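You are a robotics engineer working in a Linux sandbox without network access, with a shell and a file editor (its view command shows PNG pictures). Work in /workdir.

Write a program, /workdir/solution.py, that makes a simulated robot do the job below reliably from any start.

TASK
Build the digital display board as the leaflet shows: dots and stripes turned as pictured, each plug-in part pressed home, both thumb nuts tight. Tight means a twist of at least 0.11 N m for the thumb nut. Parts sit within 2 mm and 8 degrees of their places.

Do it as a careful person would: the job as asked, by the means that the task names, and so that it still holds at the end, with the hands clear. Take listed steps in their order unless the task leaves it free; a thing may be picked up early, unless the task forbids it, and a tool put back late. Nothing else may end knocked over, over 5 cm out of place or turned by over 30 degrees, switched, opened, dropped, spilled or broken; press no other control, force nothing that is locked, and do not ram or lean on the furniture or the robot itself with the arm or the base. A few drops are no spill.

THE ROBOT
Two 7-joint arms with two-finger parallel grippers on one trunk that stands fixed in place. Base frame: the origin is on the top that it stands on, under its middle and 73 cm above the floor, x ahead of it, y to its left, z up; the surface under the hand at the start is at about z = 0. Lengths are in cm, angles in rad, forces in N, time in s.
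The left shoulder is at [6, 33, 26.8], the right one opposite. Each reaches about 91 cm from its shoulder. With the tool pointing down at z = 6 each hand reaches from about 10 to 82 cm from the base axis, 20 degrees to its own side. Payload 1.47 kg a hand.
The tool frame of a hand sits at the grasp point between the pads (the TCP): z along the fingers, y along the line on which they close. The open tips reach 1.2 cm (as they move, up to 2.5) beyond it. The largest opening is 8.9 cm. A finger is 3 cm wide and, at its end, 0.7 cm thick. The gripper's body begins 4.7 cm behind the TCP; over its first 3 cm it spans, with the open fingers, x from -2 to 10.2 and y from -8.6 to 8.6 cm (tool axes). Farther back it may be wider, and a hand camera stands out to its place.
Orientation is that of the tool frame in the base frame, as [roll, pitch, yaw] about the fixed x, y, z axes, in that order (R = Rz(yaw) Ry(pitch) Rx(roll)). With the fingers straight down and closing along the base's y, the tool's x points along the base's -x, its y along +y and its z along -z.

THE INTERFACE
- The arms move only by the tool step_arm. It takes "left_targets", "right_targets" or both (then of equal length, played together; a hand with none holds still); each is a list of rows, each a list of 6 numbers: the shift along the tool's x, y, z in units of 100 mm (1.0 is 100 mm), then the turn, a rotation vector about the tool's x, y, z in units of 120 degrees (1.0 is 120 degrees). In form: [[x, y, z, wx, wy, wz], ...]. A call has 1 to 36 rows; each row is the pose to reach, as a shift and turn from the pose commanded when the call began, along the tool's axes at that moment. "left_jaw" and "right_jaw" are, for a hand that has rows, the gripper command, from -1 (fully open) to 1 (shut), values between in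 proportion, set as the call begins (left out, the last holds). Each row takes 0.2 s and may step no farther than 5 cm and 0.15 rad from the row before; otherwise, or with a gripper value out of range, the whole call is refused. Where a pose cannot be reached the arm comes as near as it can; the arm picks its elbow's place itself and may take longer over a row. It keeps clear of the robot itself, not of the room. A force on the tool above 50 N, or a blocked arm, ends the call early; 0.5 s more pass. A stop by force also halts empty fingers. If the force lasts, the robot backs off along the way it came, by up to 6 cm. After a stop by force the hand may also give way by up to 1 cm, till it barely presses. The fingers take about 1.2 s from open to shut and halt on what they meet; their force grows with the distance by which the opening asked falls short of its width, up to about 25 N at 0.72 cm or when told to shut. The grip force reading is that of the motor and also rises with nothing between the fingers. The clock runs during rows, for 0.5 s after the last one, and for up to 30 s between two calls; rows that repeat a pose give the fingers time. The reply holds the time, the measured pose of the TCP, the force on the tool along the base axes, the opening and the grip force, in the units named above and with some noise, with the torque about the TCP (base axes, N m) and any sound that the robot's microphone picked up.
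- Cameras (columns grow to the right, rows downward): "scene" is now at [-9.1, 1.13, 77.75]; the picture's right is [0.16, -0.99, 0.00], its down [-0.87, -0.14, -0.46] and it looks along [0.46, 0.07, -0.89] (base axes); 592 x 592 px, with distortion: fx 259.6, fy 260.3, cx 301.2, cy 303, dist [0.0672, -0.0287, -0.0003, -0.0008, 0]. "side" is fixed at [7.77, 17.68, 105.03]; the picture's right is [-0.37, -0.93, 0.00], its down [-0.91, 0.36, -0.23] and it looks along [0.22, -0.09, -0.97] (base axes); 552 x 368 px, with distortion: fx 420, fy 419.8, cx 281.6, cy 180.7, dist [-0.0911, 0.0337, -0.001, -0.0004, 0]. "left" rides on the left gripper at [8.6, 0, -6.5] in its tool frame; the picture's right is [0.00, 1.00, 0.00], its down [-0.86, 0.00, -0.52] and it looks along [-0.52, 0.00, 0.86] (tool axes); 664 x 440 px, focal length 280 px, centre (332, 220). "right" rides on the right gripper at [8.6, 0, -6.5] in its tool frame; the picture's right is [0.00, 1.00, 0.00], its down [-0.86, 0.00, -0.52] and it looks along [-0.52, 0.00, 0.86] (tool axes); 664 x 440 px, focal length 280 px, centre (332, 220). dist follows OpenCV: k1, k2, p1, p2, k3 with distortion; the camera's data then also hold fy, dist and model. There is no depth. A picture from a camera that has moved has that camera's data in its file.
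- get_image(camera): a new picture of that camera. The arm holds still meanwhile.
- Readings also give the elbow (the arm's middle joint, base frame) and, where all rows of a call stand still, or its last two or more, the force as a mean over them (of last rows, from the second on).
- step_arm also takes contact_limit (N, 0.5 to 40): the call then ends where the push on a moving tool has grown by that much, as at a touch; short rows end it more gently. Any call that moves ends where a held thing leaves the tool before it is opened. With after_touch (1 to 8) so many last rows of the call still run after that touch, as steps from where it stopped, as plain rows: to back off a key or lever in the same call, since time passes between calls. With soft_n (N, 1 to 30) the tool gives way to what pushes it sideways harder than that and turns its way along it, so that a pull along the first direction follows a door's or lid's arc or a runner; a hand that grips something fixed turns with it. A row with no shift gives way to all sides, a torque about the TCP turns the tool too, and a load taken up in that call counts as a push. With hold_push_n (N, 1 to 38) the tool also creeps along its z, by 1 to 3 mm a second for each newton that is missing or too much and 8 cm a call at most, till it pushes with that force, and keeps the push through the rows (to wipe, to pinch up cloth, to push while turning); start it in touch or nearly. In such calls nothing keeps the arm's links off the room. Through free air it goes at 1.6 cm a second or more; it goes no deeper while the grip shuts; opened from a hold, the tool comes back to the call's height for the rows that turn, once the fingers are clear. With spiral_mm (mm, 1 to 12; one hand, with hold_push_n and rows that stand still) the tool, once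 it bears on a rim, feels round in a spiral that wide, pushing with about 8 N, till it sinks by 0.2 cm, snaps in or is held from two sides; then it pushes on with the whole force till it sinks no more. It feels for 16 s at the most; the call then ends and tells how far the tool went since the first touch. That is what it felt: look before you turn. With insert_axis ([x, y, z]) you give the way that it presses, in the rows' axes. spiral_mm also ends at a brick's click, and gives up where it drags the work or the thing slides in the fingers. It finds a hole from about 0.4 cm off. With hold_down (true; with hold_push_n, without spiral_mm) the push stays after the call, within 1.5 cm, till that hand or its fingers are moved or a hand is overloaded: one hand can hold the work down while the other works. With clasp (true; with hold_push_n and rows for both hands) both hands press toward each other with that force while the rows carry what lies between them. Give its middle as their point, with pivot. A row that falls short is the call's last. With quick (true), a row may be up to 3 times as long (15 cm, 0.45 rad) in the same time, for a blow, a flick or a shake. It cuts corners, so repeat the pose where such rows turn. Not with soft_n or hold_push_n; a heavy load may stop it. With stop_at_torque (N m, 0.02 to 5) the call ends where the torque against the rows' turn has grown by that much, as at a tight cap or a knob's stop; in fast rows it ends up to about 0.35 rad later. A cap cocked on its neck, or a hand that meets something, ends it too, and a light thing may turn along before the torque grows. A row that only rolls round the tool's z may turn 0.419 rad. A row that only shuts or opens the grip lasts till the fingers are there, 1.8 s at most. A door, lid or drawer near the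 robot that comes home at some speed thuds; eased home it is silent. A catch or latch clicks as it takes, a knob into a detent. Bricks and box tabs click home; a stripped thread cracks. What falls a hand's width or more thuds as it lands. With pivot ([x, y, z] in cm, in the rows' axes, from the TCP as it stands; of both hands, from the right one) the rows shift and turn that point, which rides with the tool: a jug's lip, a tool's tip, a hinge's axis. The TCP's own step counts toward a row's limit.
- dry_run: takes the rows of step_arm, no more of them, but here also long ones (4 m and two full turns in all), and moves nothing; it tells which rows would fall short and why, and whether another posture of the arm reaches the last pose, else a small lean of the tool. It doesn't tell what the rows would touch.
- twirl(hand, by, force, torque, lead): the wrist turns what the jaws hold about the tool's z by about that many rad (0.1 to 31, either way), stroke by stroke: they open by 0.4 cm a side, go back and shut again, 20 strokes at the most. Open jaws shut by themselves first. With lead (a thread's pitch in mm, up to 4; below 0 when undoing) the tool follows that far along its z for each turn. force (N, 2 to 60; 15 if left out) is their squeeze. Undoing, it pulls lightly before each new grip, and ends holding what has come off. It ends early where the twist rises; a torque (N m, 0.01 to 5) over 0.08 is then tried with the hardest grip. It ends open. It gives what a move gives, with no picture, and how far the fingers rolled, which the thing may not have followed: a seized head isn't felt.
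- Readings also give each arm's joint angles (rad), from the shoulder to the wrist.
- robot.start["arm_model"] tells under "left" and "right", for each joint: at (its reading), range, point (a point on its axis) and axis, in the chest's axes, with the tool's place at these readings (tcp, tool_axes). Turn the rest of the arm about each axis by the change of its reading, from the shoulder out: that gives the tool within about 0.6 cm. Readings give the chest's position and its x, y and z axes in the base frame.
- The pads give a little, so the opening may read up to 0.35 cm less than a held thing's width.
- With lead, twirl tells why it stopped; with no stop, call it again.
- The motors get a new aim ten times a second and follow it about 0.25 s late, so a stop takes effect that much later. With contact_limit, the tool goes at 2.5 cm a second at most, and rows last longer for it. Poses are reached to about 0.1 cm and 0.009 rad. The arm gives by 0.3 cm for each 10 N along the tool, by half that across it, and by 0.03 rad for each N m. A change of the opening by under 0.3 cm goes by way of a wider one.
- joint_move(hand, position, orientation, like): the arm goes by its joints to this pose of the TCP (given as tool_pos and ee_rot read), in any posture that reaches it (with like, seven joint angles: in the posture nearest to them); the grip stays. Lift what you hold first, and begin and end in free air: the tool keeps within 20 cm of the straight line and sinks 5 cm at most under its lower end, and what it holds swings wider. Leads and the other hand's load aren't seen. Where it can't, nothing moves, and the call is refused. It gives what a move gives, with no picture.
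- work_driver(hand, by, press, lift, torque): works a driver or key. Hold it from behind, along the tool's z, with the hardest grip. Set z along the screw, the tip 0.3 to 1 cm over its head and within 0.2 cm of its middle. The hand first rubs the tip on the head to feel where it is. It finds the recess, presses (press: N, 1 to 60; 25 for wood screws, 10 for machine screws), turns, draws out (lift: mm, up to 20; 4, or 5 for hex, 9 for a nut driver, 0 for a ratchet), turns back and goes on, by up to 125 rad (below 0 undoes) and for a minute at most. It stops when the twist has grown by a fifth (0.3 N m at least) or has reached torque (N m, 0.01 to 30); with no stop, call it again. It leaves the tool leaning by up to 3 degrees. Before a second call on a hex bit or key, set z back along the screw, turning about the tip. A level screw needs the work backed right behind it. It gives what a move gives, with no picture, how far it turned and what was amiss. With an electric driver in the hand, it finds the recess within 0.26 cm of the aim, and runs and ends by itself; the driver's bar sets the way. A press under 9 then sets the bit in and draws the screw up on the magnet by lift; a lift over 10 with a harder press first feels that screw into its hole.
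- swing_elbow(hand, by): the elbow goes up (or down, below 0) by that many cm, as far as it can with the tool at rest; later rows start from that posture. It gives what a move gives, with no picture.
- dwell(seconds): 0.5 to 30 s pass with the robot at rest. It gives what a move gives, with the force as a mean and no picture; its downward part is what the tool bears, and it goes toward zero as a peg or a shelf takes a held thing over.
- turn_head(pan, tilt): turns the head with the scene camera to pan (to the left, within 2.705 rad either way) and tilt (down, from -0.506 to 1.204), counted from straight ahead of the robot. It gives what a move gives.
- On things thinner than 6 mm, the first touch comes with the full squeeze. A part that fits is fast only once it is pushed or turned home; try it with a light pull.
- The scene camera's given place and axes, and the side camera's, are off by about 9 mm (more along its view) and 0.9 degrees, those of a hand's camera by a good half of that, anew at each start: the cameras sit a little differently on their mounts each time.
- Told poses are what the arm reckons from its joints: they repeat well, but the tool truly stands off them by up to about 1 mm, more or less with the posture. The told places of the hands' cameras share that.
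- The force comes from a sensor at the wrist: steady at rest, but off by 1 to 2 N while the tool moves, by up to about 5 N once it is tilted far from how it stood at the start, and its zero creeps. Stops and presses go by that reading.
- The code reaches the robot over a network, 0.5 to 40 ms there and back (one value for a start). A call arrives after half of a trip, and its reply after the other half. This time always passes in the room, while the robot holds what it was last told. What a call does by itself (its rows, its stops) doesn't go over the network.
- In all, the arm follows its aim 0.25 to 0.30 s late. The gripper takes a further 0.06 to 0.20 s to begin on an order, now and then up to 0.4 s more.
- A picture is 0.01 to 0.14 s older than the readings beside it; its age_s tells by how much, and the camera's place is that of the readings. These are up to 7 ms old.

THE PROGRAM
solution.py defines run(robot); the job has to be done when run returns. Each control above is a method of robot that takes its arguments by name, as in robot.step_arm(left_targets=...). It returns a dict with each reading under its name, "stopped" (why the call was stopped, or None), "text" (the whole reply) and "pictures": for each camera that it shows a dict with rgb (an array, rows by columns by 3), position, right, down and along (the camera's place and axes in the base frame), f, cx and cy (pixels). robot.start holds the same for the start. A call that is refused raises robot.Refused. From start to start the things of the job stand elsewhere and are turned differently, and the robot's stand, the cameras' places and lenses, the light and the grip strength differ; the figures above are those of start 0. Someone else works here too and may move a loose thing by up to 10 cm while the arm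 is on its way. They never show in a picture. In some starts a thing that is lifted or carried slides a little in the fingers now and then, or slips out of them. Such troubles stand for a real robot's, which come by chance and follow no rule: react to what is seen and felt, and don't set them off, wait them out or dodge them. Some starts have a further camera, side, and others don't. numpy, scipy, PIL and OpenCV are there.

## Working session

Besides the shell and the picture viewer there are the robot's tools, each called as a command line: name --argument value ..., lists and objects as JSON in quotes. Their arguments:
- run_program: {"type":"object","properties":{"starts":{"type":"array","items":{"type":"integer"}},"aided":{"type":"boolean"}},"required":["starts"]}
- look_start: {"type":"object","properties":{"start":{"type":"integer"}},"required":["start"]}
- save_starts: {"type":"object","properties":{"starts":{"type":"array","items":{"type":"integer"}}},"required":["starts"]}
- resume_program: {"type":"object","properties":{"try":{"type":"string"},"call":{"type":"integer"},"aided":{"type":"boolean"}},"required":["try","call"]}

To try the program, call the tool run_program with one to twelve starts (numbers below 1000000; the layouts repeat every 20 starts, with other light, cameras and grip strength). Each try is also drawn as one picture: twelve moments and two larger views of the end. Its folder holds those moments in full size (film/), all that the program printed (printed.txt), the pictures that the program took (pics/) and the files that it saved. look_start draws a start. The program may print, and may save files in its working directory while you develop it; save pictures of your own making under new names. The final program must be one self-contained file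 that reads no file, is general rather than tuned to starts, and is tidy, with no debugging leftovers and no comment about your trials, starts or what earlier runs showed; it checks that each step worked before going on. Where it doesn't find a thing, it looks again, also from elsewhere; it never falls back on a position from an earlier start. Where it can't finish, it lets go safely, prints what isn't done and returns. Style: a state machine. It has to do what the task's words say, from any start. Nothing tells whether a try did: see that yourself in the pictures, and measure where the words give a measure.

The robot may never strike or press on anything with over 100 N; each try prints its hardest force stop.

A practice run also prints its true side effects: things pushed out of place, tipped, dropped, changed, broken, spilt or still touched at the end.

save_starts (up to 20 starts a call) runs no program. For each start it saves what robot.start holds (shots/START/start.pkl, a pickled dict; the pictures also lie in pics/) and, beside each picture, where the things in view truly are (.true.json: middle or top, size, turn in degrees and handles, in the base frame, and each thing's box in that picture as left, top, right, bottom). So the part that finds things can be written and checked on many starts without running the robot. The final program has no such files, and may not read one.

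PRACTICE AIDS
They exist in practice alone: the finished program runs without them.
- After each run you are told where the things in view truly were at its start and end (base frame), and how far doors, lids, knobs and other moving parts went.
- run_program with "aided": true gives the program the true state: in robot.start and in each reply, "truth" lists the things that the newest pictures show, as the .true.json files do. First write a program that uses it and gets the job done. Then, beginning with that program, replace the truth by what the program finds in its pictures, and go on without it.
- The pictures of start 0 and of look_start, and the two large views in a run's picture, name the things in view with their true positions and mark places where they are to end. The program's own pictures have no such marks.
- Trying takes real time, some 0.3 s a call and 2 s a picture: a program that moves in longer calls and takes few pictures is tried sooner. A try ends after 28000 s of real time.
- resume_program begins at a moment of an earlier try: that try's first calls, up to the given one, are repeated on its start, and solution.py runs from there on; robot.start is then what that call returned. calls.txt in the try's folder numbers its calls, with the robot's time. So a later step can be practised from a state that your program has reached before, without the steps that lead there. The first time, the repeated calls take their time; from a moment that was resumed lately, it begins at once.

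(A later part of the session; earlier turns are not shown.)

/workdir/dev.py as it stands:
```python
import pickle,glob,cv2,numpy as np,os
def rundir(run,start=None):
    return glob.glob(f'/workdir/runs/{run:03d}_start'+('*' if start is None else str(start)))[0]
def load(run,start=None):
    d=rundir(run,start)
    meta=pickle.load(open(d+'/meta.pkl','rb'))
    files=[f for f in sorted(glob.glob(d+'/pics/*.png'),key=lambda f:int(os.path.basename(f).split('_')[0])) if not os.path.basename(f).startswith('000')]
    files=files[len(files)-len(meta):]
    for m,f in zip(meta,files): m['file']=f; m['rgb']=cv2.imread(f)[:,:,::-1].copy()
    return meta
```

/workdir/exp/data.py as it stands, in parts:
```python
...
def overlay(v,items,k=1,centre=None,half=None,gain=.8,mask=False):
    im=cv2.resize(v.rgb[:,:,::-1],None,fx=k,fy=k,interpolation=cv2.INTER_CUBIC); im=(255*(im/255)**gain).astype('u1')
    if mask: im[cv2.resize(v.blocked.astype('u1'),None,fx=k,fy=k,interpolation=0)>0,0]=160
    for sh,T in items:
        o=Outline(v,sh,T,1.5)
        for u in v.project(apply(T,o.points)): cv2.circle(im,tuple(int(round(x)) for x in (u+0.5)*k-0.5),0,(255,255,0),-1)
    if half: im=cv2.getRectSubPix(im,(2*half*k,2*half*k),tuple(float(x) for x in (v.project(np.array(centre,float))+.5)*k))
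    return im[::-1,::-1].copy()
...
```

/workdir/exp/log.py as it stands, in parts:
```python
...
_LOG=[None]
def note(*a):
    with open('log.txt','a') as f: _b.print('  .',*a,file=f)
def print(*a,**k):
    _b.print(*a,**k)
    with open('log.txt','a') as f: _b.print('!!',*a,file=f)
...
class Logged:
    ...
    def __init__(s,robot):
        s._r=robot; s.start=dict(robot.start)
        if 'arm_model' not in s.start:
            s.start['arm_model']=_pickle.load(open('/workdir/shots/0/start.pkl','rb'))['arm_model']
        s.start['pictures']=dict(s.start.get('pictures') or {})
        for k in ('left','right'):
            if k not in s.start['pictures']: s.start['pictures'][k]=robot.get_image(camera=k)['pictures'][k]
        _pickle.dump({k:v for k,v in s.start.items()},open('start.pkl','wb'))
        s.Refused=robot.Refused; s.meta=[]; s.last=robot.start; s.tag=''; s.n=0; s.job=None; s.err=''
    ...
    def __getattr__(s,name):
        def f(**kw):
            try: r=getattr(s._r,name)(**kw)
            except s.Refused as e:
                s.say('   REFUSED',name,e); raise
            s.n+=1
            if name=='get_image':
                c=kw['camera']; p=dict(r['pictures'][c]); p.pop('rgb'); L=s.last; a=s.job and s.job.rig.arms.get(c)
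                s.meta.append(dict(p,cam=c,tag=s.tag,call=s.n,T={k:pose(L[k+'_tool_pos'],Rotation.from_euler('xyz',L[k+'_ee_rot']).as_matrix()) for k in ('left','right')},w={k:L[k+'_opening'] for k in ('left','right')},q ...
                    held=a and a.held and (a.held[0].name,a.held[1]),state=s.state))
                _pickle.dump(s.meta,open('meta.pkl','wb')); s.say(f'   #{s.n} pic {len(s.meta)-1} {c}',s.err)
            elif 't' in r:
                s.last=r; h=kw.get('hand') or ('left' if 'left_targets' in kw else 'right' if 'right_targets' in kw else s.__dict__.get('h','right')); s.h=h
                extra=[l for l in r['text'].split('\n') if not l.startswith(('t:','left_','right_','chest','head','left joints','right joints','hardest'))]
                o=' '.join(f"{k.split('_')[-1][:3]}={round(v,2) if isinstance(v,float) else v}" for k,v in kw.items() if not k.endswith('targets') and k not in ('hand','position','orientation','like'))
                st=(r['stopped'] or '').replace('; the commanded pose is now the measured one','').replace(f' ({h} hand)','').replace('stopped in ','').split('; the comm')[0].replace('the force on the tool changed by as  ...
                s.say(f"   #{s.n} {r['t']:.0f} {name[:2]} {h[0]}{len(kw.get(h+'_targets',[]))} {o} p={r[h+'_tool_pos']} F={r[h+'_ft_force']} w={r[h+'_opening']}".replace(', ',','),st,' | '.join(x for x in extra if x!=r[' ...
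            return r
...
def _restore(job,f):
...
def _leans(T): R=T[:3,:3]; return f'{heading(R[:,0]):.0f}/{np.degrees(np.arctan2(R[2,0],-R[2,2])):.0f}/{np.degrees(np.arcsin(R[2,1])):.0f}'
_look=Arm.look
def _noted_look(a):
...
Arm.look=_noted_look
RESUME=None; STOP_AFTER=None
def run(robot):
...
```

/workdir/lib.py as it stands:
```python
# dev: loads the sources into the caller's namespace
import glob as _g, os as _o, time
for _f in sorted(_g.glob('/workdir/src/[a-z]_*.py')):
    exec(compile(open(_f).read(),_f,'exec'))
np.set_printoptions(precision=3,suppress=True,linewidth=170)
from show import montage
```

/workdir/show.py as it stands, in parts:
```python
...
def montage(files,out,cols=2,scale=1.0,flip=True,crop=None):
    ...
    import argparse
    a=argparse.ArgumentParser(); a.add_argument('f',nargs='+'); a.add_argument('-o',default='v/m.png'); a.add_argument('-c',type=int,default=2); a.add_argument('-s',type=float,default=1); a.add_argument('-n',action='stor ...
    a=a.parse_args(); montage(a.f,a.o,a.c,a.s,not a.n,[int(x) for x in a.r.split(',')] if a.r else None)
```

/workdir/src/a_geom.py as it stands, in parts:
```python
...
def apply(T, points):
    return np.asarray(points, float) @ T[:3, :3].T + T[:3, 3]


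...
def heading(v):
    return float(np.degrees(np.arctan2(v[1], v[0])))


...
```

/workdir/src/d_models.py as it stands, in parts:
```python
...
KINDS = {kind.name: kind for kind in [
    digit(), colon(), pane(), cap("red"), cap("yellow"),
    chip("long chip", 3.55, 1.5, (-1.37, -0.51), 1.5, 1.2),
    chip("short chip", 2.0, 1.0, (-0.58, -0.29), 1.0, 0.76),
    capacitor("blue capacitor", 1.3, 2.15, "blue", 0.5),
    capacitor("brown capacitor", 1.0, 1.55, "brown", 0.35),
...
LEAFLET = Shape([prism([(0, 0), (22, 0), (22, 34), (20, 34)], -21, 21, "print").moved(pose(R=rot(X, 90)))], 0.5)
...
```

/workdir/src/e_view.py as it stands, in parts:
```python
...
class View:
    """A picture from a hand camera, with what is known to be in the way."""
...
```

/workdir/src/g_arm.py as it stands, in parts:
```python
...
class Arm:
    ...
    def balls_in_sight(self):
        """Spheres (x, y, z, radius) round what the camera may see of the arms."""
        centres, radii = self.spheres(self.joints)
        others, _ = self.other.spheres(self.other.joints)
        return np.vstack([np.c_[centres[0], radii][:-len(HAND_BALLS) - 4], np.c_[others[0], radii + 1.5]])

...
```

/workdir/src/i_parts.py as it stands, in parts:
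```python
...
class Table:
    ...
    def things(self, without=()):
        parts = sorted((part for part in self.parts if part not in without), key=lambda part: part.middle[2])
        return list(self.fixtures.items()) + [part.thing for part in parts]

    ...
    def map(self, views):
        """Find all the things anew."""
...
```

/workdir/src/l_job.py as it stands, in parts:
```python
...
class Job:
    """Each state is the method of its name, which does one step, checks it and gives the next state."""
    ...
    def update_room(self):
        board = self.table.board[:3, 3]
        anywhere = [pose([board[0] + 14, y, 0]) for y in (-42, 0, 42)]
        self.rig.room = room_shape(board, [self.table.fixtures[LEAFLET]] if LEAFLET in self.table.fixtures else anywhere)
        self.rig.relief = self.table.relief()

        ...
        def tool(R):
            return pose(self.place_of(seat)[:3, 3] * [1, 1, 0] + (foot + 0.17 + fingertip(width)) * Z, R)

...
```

```bash
cd /workdir && cat > exp/rv.py <<'E'
"""dev: rebuild views and job state of a logged run"""
from data import *
exec(open('/workdir/exp/log.py').read().split('RESUME=None')[0].split('_look=Arm.look')[0].replace('def print(','def _p(').replace('def note(','def _n('))
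def note(*a): print('  .',*a)
class FakeRobot:
    Refused=type('Refused',(Exception,),{})
    def __init__(s,st): s.start=st
def job_at(run,start,k):
    d=rundir(run,start); st=pickle.load(open(d+'/start.pkl','rb')); job=Job(FakeRobot(st))
    state,data=_restore(job,f'{d}/st/{k}.pkl'); job.rig.reading=dict(job.rig.reading,**data['reading']); job.update_room(); return job
_M={}
def metas(run,start):
    if (run,start) not in _M:
        d=rundir(run,start); meta=pickle.load(open(d+'/meta.pkl','rb'))
        files=[f for f in sorted(glob.glob(d+'/pics/*.png'),key=lambda f:int(os.path.basename(f).split('_')[0])) if not os.path.basename(f).startswith('000')]
        for m,f in zip(meta,files[len(files)-len(meta):]): m['file']=f
        _M[run,start]=meta
    return _M[run,start]
def view_at(run,start,i,job=None):
    m=dict(metas(run,start)[i]); m['rgb']=cv2.imread(m['file'])[:,:,::-1].copy()
    job=job or job_at(run,start,m['state']); R=dict(job.rig.reading); keep=job.rig.reading; job.rig.reading=R
    for k in ('left','right'): R[k+'_joint angles']=m['q'][k]
    a=job.rig.arms[m['cam']]; v=View(m,a.camera,m['T'][m['cam']],m['w'][m['cam']],a.balls_in_sight(),m['held'] and (KINDS[m['held'][0]],m['held'][1])); v.m=m
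    job.rig.reading=keep
    return job,v
E
cat > exp/see.py <<'E'
from rv import *
import sys,argparse
a=argparse.ArgumentParser(); a.add_argument('p',nargs='+'); a.add_argument('-k',type=int,default=3); a.add_argument('-w',type=int,default=100); a.add_argument('-c',type=int,default=2); a.add_argument('-n',action='store_true'); a.add_argument('-g',type=float,default=.7); a.add_argument('-a')
a=a.parse_args(); ims=[]
for p in a.p:
    run,start,i=map(int,p.split(':')); job,v=view_at(run,start,i)
    items=[t for t in job.table.things() if t[0] is not LEAFLET]+([(v.held[0].shape,v.tool@v.held[1])] if v.held else [])
    c=np.array([float(x) for x in a.a.split(',')]) if a.a else apply(v.tool@v.held[1],v.held[0].middle) if v.held else job.part.middle if job.part else apply(v.tool,[0,0,4])
    im=overlay(v,[] if a.n else items,a.k,c,a.w,a.g); cv2.putText(im,p,(4,16),0,.5,(0,255,255),1); ims.append(im)
montage(ims,'v/m.png',a.c,1,False)
E
./py exp/see.py 23:27:55 23:27:54 -w 105
```

```text
(no output)
```

View /workdir/v/m.png

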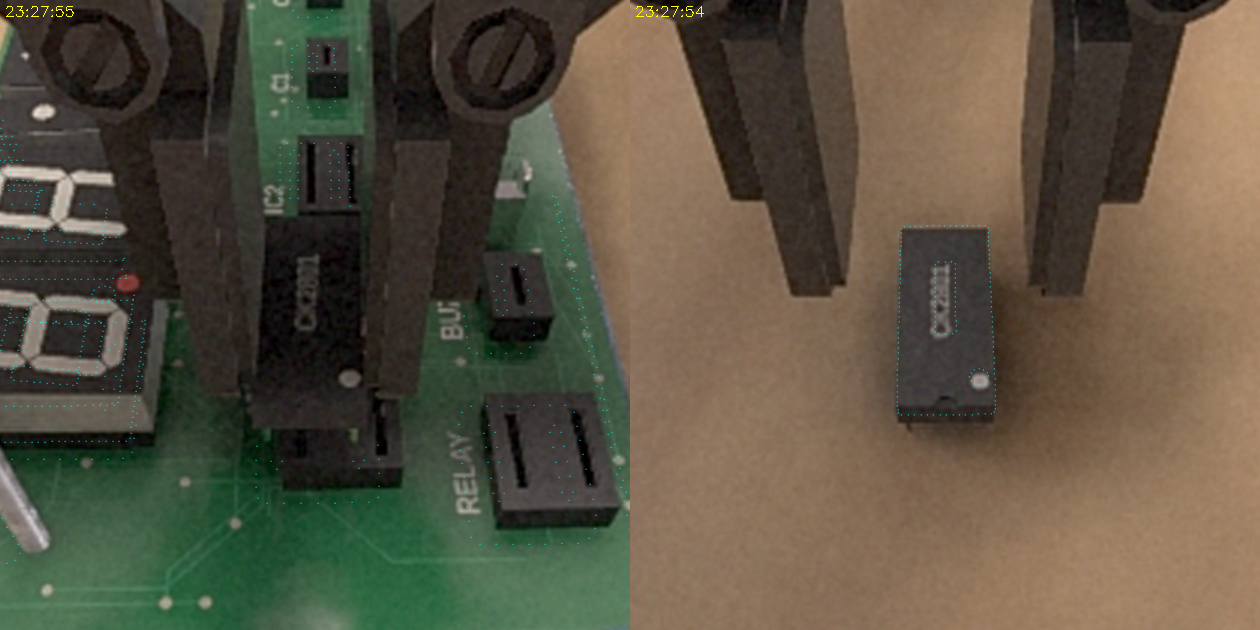

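```bash
cd /workdir && cat > exp/t_b.py <<'E'
from rv import *
d=rundir(23,27)
last=None
for k in range(3,50):
    s=pickle.load(open(f'{d}/st/{k}.pkl','rb')); B=s['fix']['BOARD']
    x=(B[:3,3].round(2).tolist(),round(heading(B[:3,0]),2))
    if x!=last: print(k,s['state'],s['seat'],s['busy'],x)
    last=x
E
./py exp/t_b.py; grep -n -E "push|shows|heard|calibr" runs/023_start27/log.txt | head -24 | cut -c1-200; ./py exp/see.py 23:27:55 23:27:48 -w 210 -k 2 -a 24,-6,2
```

```text
3 SURVEY None right ([22.96, -7.81, 0.0], -91.22)
4 CHOOSE None right ([22.95, -7.81, 0.0], -91.25)
6 PLAN digit 1 right ([22.82, -7.82, 0.0], -90.99)
9 VERIFY digit 1 right ([22.91, -7.76, 0.0], -91.15)
10 CHOOSE digit 1 right ([22.89, -7.83, 0.0], -91.12)
20 VERIFY digit 2 right ([22.9, -7.8, 0.0], -91.14)
21 CHOOSE digit 2 right ([22.88, -7.72, 0.0], -91.16)
26 VERIFY digit 3 left ([23.07, -7.66, 0.0], -91.62)
27 CHOOSE digit 3 left ([23.08, -7.68, 0.0], -91.71)
32 VERIFY digit 4 left ([23.24, -7.62, 0.0], -91.72)
33 CHOOSE digit 4 left ([23.3, -7.63, 0.0], -91.74)
38 VERIFY colon left ([23.3, -7.67, 0.0], -91.67)
39 CHOOSE colon left ([23.26, -7.63, 0.0], -91.82)
47 RECOVER long chip right ([23.34, -7.84, 0.0], -91.67)
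17:  . calibrated 0.62 [23.01 -7.71] -91.75 [-0.01  0.03]
50:  . calibrated 0.64 [22.96 -7.81] -91.22 [0.02 0.04]
88:  . push 0 0 0.44 False
90:   #76 147 st r20 lim=14.0 p=[26.26,-2.78,4.89] F=[0.0,1.8,0.3] w=3.39 row 19: touch heard: snap
91:  . push 0.2 0 0.01 True
97:  . shows [0.01 0.01 0.  ] m 1.3 s 0.78
142:   #111 216 st r20 lim=14.0 p=[26.24,-5.94,4.87] F=[0.2,-0.3,0.6] w=3.39 row 19: touch heard: snap
143:  . push 0 0 -0.06 True
149:  . shows [-0.    0.05  0.  ] m 1.6 s 0.73
175:   #134 259 st l20 lim=14.0 p=[26.1,-9.96,4.87] F=[-0.6,0.9,0.9] w=2.5 row 20: touch heard: snap
176:  . push 0 0 0.01 True
181:  . shows [ 0.03 -0.04  0.  ] m 0.9 s 0.76
205:   #154 291 st l20 lim=14.0 p=[26.35,-13.59,5.2] F=[-2.7,3.4,12.0] w=3.39  heard: snap
206:  . push 0 0 -0.06 True
212:  . shows [ 0.04 -0.04  0.  ] m 0.5 s 0.81
239:  . push 0 0 0.51 False
242:  . push 0.2 0 0.52 False
245:  . push -0.2 0 0.52 False
248:  . push 0 0.18 0.23 False
250:   #184 348 st l20 lim=14.0 p=[26.4,-7.58,5.27] F=[0.1,0.4,-0.3] w=3.39 row 20: touch heard: snap
251:  . push 0 -0.18 -0.13 True
256:  . shows [-0.13 -0.08  0.  ] m 0.4 s 0.72
300:  . push 0 0 0.47 False
303:  . push 0.2 0 0.47 False
```

View /workdir/v/m.png

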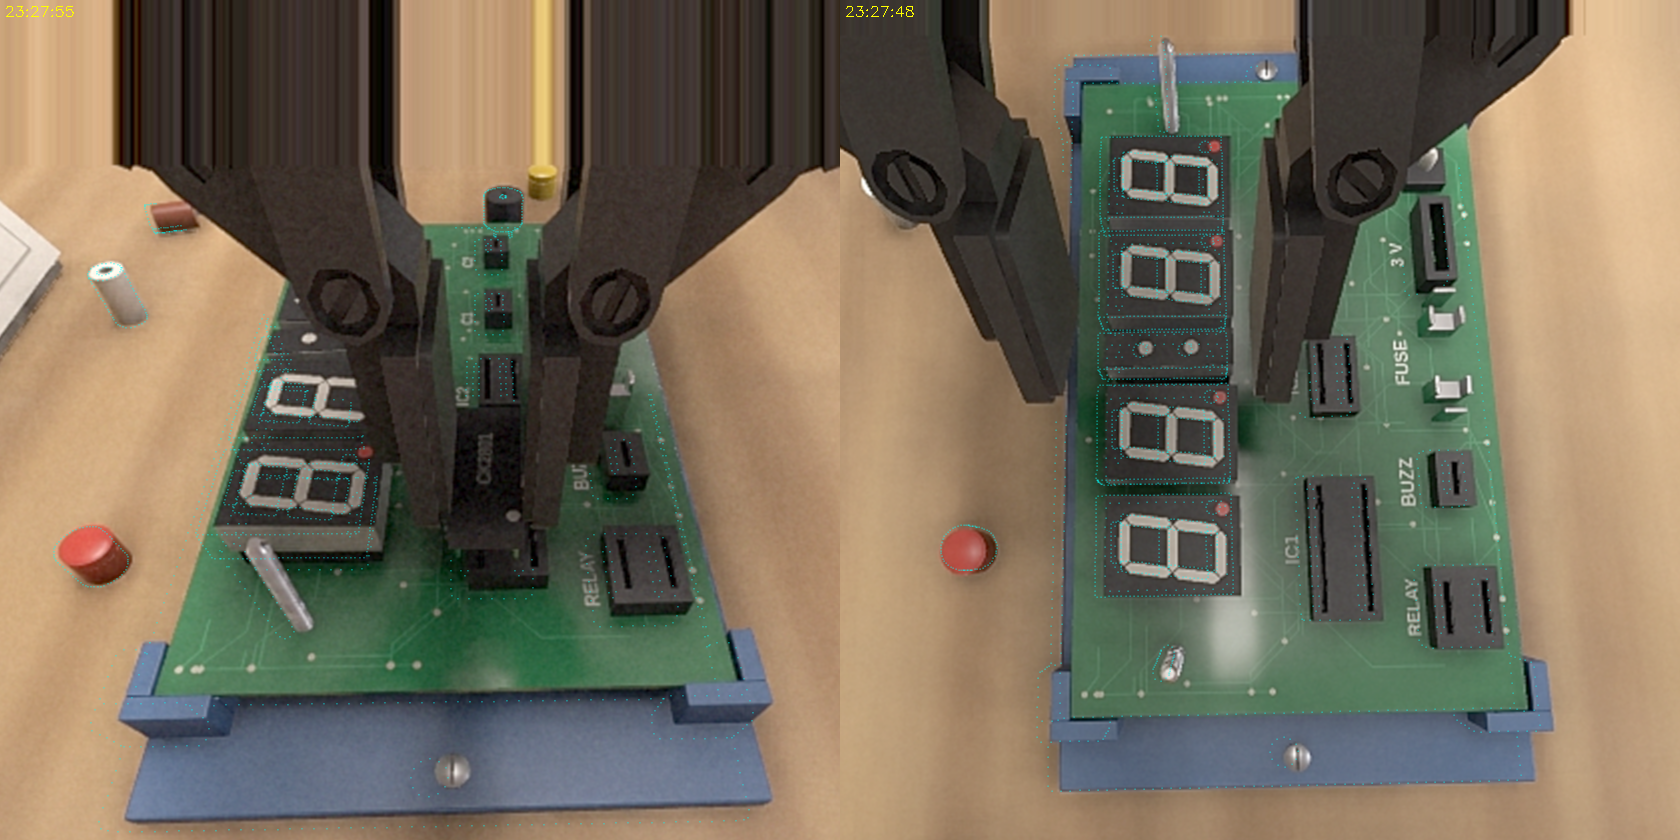

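```bash
cd /workdir && grep -n -E "^\[|^!!" runs/023_start25/log.txt | sed -n '/long chip/,$p' | cut -c1-150 | head -5; sed -n '/PICK long chip/,$p' runs/023_start25/log.txt | grep -v -E "^   #.* (st|jo) .*  $" | cut -c1-200 | head -70
```

```text
210:[35] call 152 INSPECT long chip 
216:[36] call 156 PLAN long chip 
217:[37] call 156 PICK long chip left cost 1.9 w 1.5 gap 0.45 159/0/0 > 90/0/0 seats=True at [22.9  6.4  0. ]
225:[38] call 162 SEAT long chip 
228:!! long chip: the left arm was stopped: stopped (left hand): the held thing left the tool; the commanded pose is now the measured one
[37] call 156 PICK long chip left cost 1.9 w 1.5 gap 0.45 159/0/0 > 90/0/0 seats=True at [22.9  6.4  0. ]
   #159 pic 47 left e=[-0.01 -0.03  0.05] [ 2 -6  1]
  . track [ 0.02 -0.05  0.  ] m 5.4 s 0.73
[38] call 162 SEAT long chip 
   #164 293 jo l0  p=[28.52,6.49,11.51] F=[0.6,-0.7,-0.1] w=0.0 stopped: the held thing left the tool 
!! long chip: the left arm was stopped: stopped (left hand): the held thing left the tool; the commanded pose is now the measured one
[39] call 164 RECOVER long chip 
[40] call 166 CHOOSE long chip 
[41] call 166 SEARCH long chip 
!! long chip: no long chip is in sight
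[42] call 166 RECOVER long chip 
[43] call 166 CHOOSE long chip 
[44] call 166 SEARCH long chip 
[45] call 166 SURVEY long chip 
   #168 pic 48 left e=[ 0.07 -0.06  0.05] [ 2  1 -4]
   #170 pic 49 left e=[ 0.01  0.02 -0.01] [-3 -2  0]
   #172 pic 50 left e=[-0.03 -0.03 -0.  ] [-3 -2 -2]
   #174 pic 51 left e=[ 0.03 -0.02  0.05] [2 3 3]
   #176 pic 52 left e=[-0.06 -0.1  -0.  ] [ 3  3 -3]
   #178 pic 53 left e=[ 0.    0.11 -0.  ] [ 3  4 -2]
   #181 pic 54 right e=[ 0.1  -0.08 -0.14] [-4 -2 -7]
   #183 pic 55 right e=[ 0.03  0.   -0.02] [-2 -3  0]
   #185 pic 56 right e=[ 0.02 -0.05  0.05] [0 3 1]
   #187 pic 57 right e=[ 0.08 -0.   -0.06] [ 5 -1  1]
   #189 pic 58 right e=[-0.12 -0.03 -0.07] [-5  3  4]
   #191 pic 59 right e=[ 0.06 -0.02  0.04] [ 3 -2 -3]
[46] call 191 CHOOSE long chip 
[47] call 191 INSPECT long chip 
   #195 pic 60 left e=[-0.    0.03 -0.01] [0 3 0]
   #197 pic 61 left e=[-0.02 -0.05 -0.02] [ 3 -2 -2]
  . review long chip -> long chip [21.53  8.78  0.22] up -1.00 yaw -2 m 4.5 s 0.72 l 0 moved [-0.01 -0.11  0.  ]
[48] call 197 PLAN long chip 
[49] call 197 PICK long chip left cost 24.3 w 3.5 gap 0.45 88/52/-0 > 90/-38/0 seats=False at [21.5  8.8  1. ]
   #202 pic 62 left e=[-0.01 -0.04  0.01] [ 0 -1 -1]
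  . track [-0.07 -0.1   0.  ] m 4.1 s 0.55
[50] call 205 SET_DOWN long chip 
[51] call 211 CHOOSE long chip 
[52] call 211 INSPECT long chip 
   #215 pic 63 right e=[-0.03  0.03 -0.02] [-1 -1  0]
   #217 pic 64 right e=[-0.03 -0.09  0.03] [-3 -2  0]
  . review long chip -> long chip [ 43.02 -33.09   0.78] up 1.00 yaw -180 m 3.3 s 0.43 l 0 moved [0.02 0.41 0.02]
[53] call 217 PLAN long chip 
[54] call 217 PICK long chip right cost 1.9 w 1.5 gap 0.45 0/0/0 > 90/0/0 seats=True at [ 43.  -33.1   0. ]
   #220 pic 65 right e=[ 0.08  0.1  -0.04] [ 7  5 -1]
  . track [ 0.04 -0.07  0.  ] m 2.9 s 0.37
!! long chip: the fingers shut to 1.0 cm instead of 1.5
[55] call 222 RECOVER long chip 
[56] call 225 CHOOSE long chip 
[57] call 225 INSPECT long chip 
   #227 pic 66 right e=[-0.03  0.02  0.  ] [ 2 -2 -4]
   #229 pic 67 right e=[0.03 0.02 0.  ] [-5  2  1]
  . review long chip -> colon [ 43.14 -33.15   0.98] up 1.00 yaw 89 m 3.9 s 0.54 l 0 moved [ 0.12 -0.06  0.2 ]
[58] call 229 CHOOSE long chip 
[59] call 229 INSPECT long chip 
   #233 pic 68 right e=[0.04 0.01 0.01] [-2  0  0]
   #235 pic 69 right e=[-0.04  0.06  0.  ] [3 0 0]
  . review long chip -> long chip [ 16.48 -46.66   0.75] up -0.00 yaw -158 m -4.4 s 0.00 l 0 moved [-2.48 -0.89  0.  ]
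!! long chip: the part is not where it was seen
[60] call 235 RECOVER long chip 
[61] call 236 CHOOSE long chip 
[62] call 236 SEARCH long chip 
   #238 pic 70 right e=[ 0.01 -0.07  0.01] [-5 -3  2]
   #240 pic 71 right e=[ 0.02 -0.01 -0.05] [ 2  3 -2]
[63] call 240 CHOOSE long chip 
[64] call 240 INSPECT long chip 
   #244 pic 72 left e=[-0.01 -0.02 -0.01] [-4 -2 -1]
   #246 pic 73 left e=[-0.05 -0.05  0.02] [ 6  5 -1]
  . review long chip -> long chip [17.66 50.54  0.75] up 0.00 yaw 112 m -5.6 s 0.00 l 0 moved [-0.05 -0.48  0.  ]
!! long chip: the part is not where it was seen
[65] call 246 RECOVER long chip 
```

```bash
cd /workdir && ./py exp/see.py 23:25:63 23:25:64 23:25:65 23:25:66 -w 60 -k 5 -c 2
```

```text
(no output)
```

View /workdir/v/m.png

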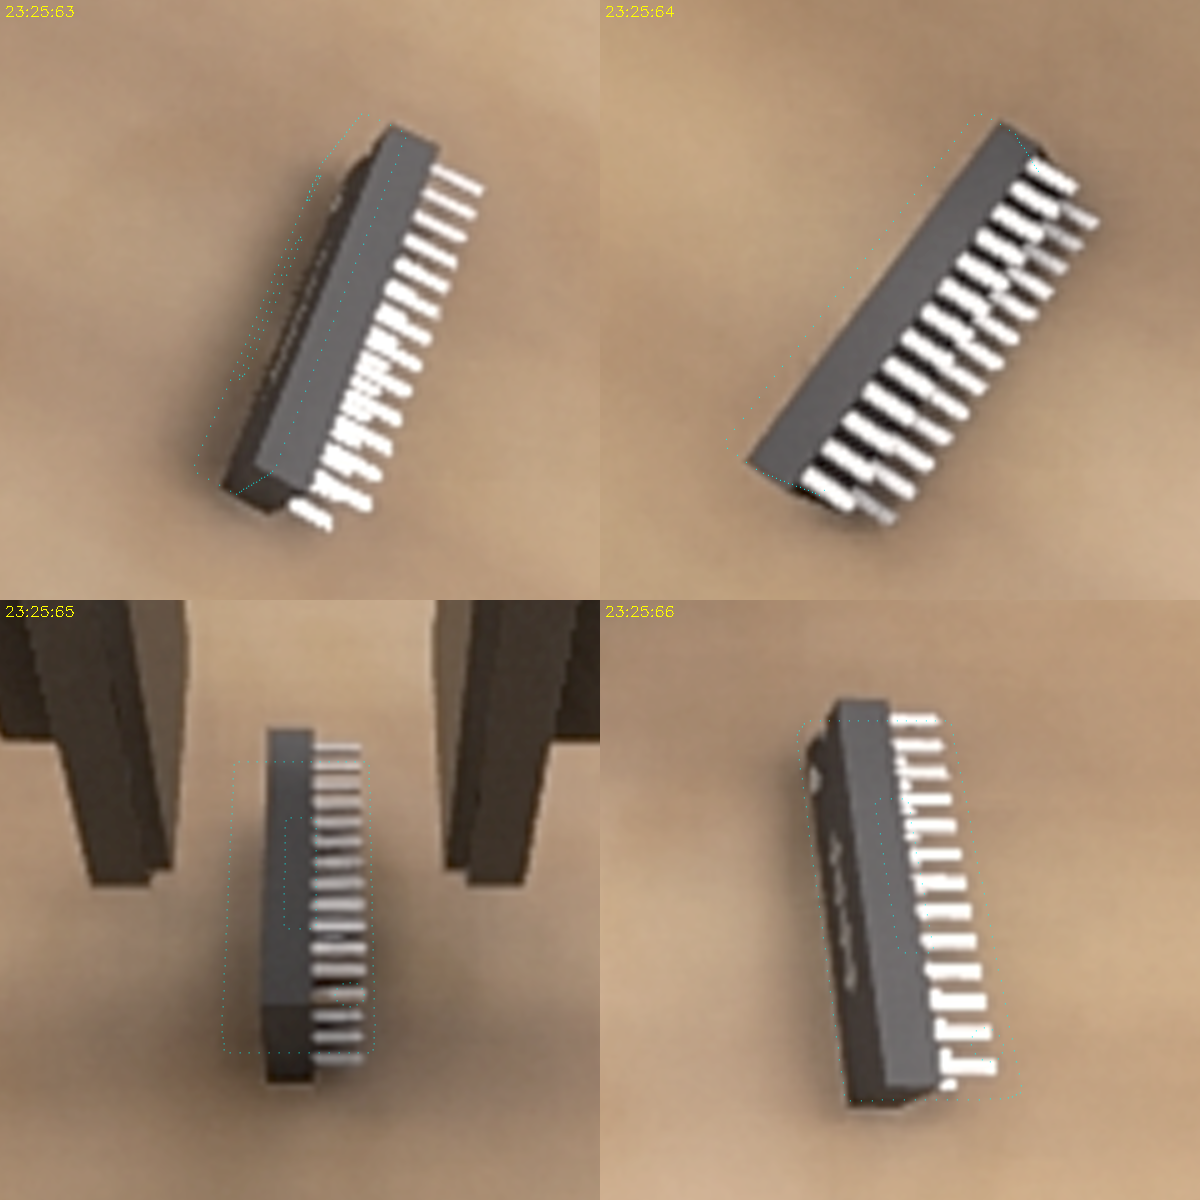

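```bash
cd /workdir && for s in 24 80 28; do echo == $s; sed -n '/INSPECT buzzer/,$p' runs/023_start$s/log.txt | grep -E "PICK|review buzz|pins|push|!!|pic|misfit|shows" | grep -B1 -E "PICK|review|pins|push|!!|misfit|shows" | grep -v -e "^--" | sed 's/e=.*//' | cut -c1-150 | awk '/push/{printf "%s;", $0; next} {print}' | sed 's/  \. push//g' | head -$([ $s = 24 ] && echo 36 || echo 22); done
```

```text
== 24
   #389 pic 93 left 
  . review buzzer -> buzzer [27.56 32.3   0.79] up 0.85 yaw -169 m 4.7 s 0.83 l 1 moved [-0.04  0.01 -0.06]
[103] call 389 PICK buzzer left cost 4.8 w 1.6 gap 0.45 124/-1/-15 > 23/-30/0 seats=True at [27.1 32.6 -0.1]
   #399 pic 95 left 
 0 0 0.45 False; 0.2 0 0.43 False; -0.2 0 0.44 False; 0 0.18 0.41 False; 0 -0.18 0.44 False; 0.4 0 0.42 False; -0.4 0 0.44 False;!! buzzer: the part does not go in
   #423 pic 97 left 
  . review buzzer -> buzzer [36.75 38.55  0.85] up 0.80 yaw -14 m 4.4 s 0.49 l 0 moved [-0.25  0.05 -0.02]
[110] call 423 PICK buzzer left cost 2.8 w 1.6 gap 0.45 -65/14/-0 > 45/-22/0 seats=True at [37. 38.  0.]
   #432 pic 99 left 
 0 0 0.37 False; 0.2 0 0.39 False; -0.2 0 0.24 False; 0 0.18 0.26 False; 0 -0.18 0.3 False; 0.4 0 0.27 False; -0.4 0 0.25 False;!! buzzer: the part does not go in
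   #454 pic 101 left 
!! buzzer: no buzzer is in sight
   #486 pic 115 left 
  . review buzzer -> buzzer [29.05  0.84  3.05] up 0.93 yaw -45 m 2.5 s 0.80 l 1 moved [ 0.04  0.03 -0.03]
[124] call 486 PICK buzzer left cost 2.9 w 1.6 gap 0.45 -151/-1/-0 > 163/-22/0 seats=True at [28.7  0.7  2.1]
   #493 pic 117 left 
  . pins -18 0.89
!! buzzer: the pins point the wrong way for this grip
   #502 pic 119 left 
  . review buzzer -> buzzer [19.01  7.11  0.85] up 0.80 yaw 72 m 5.0 s 0.82 l 0 moved [ 0.01  0.11 -0.01]
[130] call 502 PICK buzzer left cost 2.9 w 1.6 gap 0.45 137/14/-0 > 150/-23/0 seats=True at [18.6  7.5  0. ]
   #511 pic 121 left 
 0 0 0.45 False; 0.2 0 0.43 False; -0.2 0 0.45 False; 0 0.18 0.41 False; 0 -0.18 0.42 False; 0.4 0 0.42 False; -0.4 0 0.41 False;!! buzzer: the part does not go in
   #536 pic 123 left 
  . review buzzer -> buzzer [18.81 17.58  0.85] up 0.80 yaw 94 m 4.5 s 0.70 l 0 moved [-0.19  0.08  0.  ]
[137] call 536 PICK buzzer left cost 2.8 w 1.6 gap 0.45 76/14/-0 > 75/-22/0 seats=True at [19.  18.2  0. ]
   #545 pic 125 left 
 0 0 0.43 False; 0.2 0 0.41 False; -0.2 0 0.39 False; 0 0.18 0.33 False; 0 -0.18 0.42 False; 0.4 0 0.37 False; -0.4 0 0.34 False;!! buzzer: the part does not go in
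   #570 pic 129 left 
  . review buzzer -> buzzer [29.43  2.    2.31] up 0.72 yaw 115 m 3.1 s 0.44 l 1 moved [0.07 0.06 0.24]
[145] call 570 PICK buzzer left cost 4.6 w 1.6 gap 0.45 -159/22/-0 > 174/-22/0 seats=True at [28.8  1.8  1.6]
   #574 pic 130 left 
!! buzzer: the fingers shut to 1.0 cm instead of 1.6
   #583 pic 132 left 
  . review buzzer -> buzzer [29.38  2.09  2.39] up 0.00 yaw 14 m 3.1 s 0.63 l 0 moved [-0.05  0.09  0.08]
[150] call 583 PICK buzzer left cost 13.4 w 1.6 gap 0.45 -90/45/-15 > 180/-8/-0 seats=False at [29.6  1.1  2.4]
== 80
   #277 pic 74 left 
  . review buzzer -> buzzer [45.24  5.29  1.02] up 1.00 yaw 45 m 5.5 s 0.60 l 0 moved [ 0.04  0.1  -0.  ]
[74] call 277 PICK buzzer left cost 2.9 w 1.6 gap 0.45 -165/-22/0 > 60/-22/0 seats=True at [45.2  5.3  0. ]
   #285 pic 76 left 
  . pins 82 1.27
!! buzzer: the pins point the wrong way for this grip
   #296 pic 80 left 
  . review buzzer -> buzzer [47.13  6.95  0.47] up -1.00 yaw 88 m 4.8 s 0.61 l 0 moved [-0.04  0.02 -0.  ]
[81] call 296 PICK buzzer left cost 19.8 w 1.6 gap 0.45 -77/68/0 > 120/-23/0 seats=False at [47.1  6.9  1.5]
   #321 pic 83 right 
  . review buzzer -> buzzer [ 20.65 -19.82   0.79] up -0.00 yaw -150 m 4.9 s 0.88 l 0 moved [ 0.15  0.18 -0.  ]
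[86] call 321 PICK buzzer left cost 13.3 w 1.6 gap 0.45 121/0/-15 > -90/0/15 seats=False at [ 20.1 -18.9   0.8]
   #339 pic 86 left 
  . review buzzer -> buzzer [ 20.59 -20.     0.8 ] up 0.00 yaw 180 m 4.7 s 0.69 l 0 moved [ 0.09 -0.   -0.  ]
[91] call 339 PICK buzzer left cost 13.1 w 1.6 gap 0.45 -90/52/0 > -55/-10/25 seats=False at [ 20.6 -21.    0.8]
   #357 pic 89 left 
  . review buzzer -> buzzer [ 20.57 -19.99   0.85] up 0.80 yaw -101 m 4.7 s 0.78 l 0 moved [ 0.07  0.01 -0.03]
[96] call 357 PICK buzzer left cost 2.5 w 1.6 gap 0.45 -101/14/-0 > 90/-22/0 seats=True at [ 20.4 -20.6   0. ]
   #367 pic 91 left 
 0 0 0.39 False; 0.2 0 0.35 False; -0.2 0 0.35 False; 0 0.18 0.36 False; 0 -0.18 0.35 False; 0.4 0 -0.14 False;   #382 pic 92 left 
  . shows [0.03 0.01 0.  ] m 0.9 s 0.26
   #386 pic 94 left 
== 28
   #349 pic 84 left 
  . review buzzer -> buzzer [42.01 -6.59  1.02] up 1.00 yaw 136 m 5.2 s 0.89 l 0 moved [ 0.02 -0.01  0.  ]
[91] call 349 PICK buzzer left cost 3.0 w 1.6 gap 0.45 -74/-22/0 > 60/-22/0 seats=True at [42.  -6.6 -0. ]
   #357 pic 86 left 
  . pins -50 2.4
   #360 pic 87 left 
 0 0 0.45 False; 0.2 0 0.41 False; -0.2 0 0.42 False; 0 0.18 0.49 False; 0 -0.18 0.5 False; 0.4 0 0.36 False; -0.4 0 0.35 False;!! buzzer: the part does not go in
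   #386 pic 91 left 
  . review buzzer -> buzzer [29.17 -0.39  3.07] up 0.97 yaw 58 m 3.2 s 0.73 l 1 moved [ 0.02 -0.04 -0.05]
[99] call 386 PICK buzzer left cost 2.5 w 1.6 gap 0.45 104/-9/-2 > 135/-22/0 seats=True at [29.1 -0.2  2.1]
   #393 pic 93 left 
  . pins 70 1.25
   #397 pic 94 left 
 0 0 -0.03 True;   #402 pic 95 left 
  . shows [ 0.01 -0.03  0.  ] m 1.2 s 0.81
   #408 pic 97 left 
[105] call 408 PICK relay left cost 1.3 w 1.9 gap 0.45 -100/7/0 > -0/7/0 seats=True at [22.1 30.   0. ]
   #413 pic 98 left 
!! relay: the left arm finds no free way to [28.4  4.1  8.2]
!! relay: the left arm finds no free way to [36.7 38.5  8.2]
!! relay: the left arm finds no free way to [37.2 38.7  8.2]
   #428 pic 100 left 
```

```bash
cd /workdir && ./py exp/see.py 23:24:95 23:24:99 23:24:121 23:80:91 23:28:86 23:28:87 23:80:76 23:24:118 23:24:120 -w 42 -k 5 -c 3 -g 0.55
```

```text
(no output)
```

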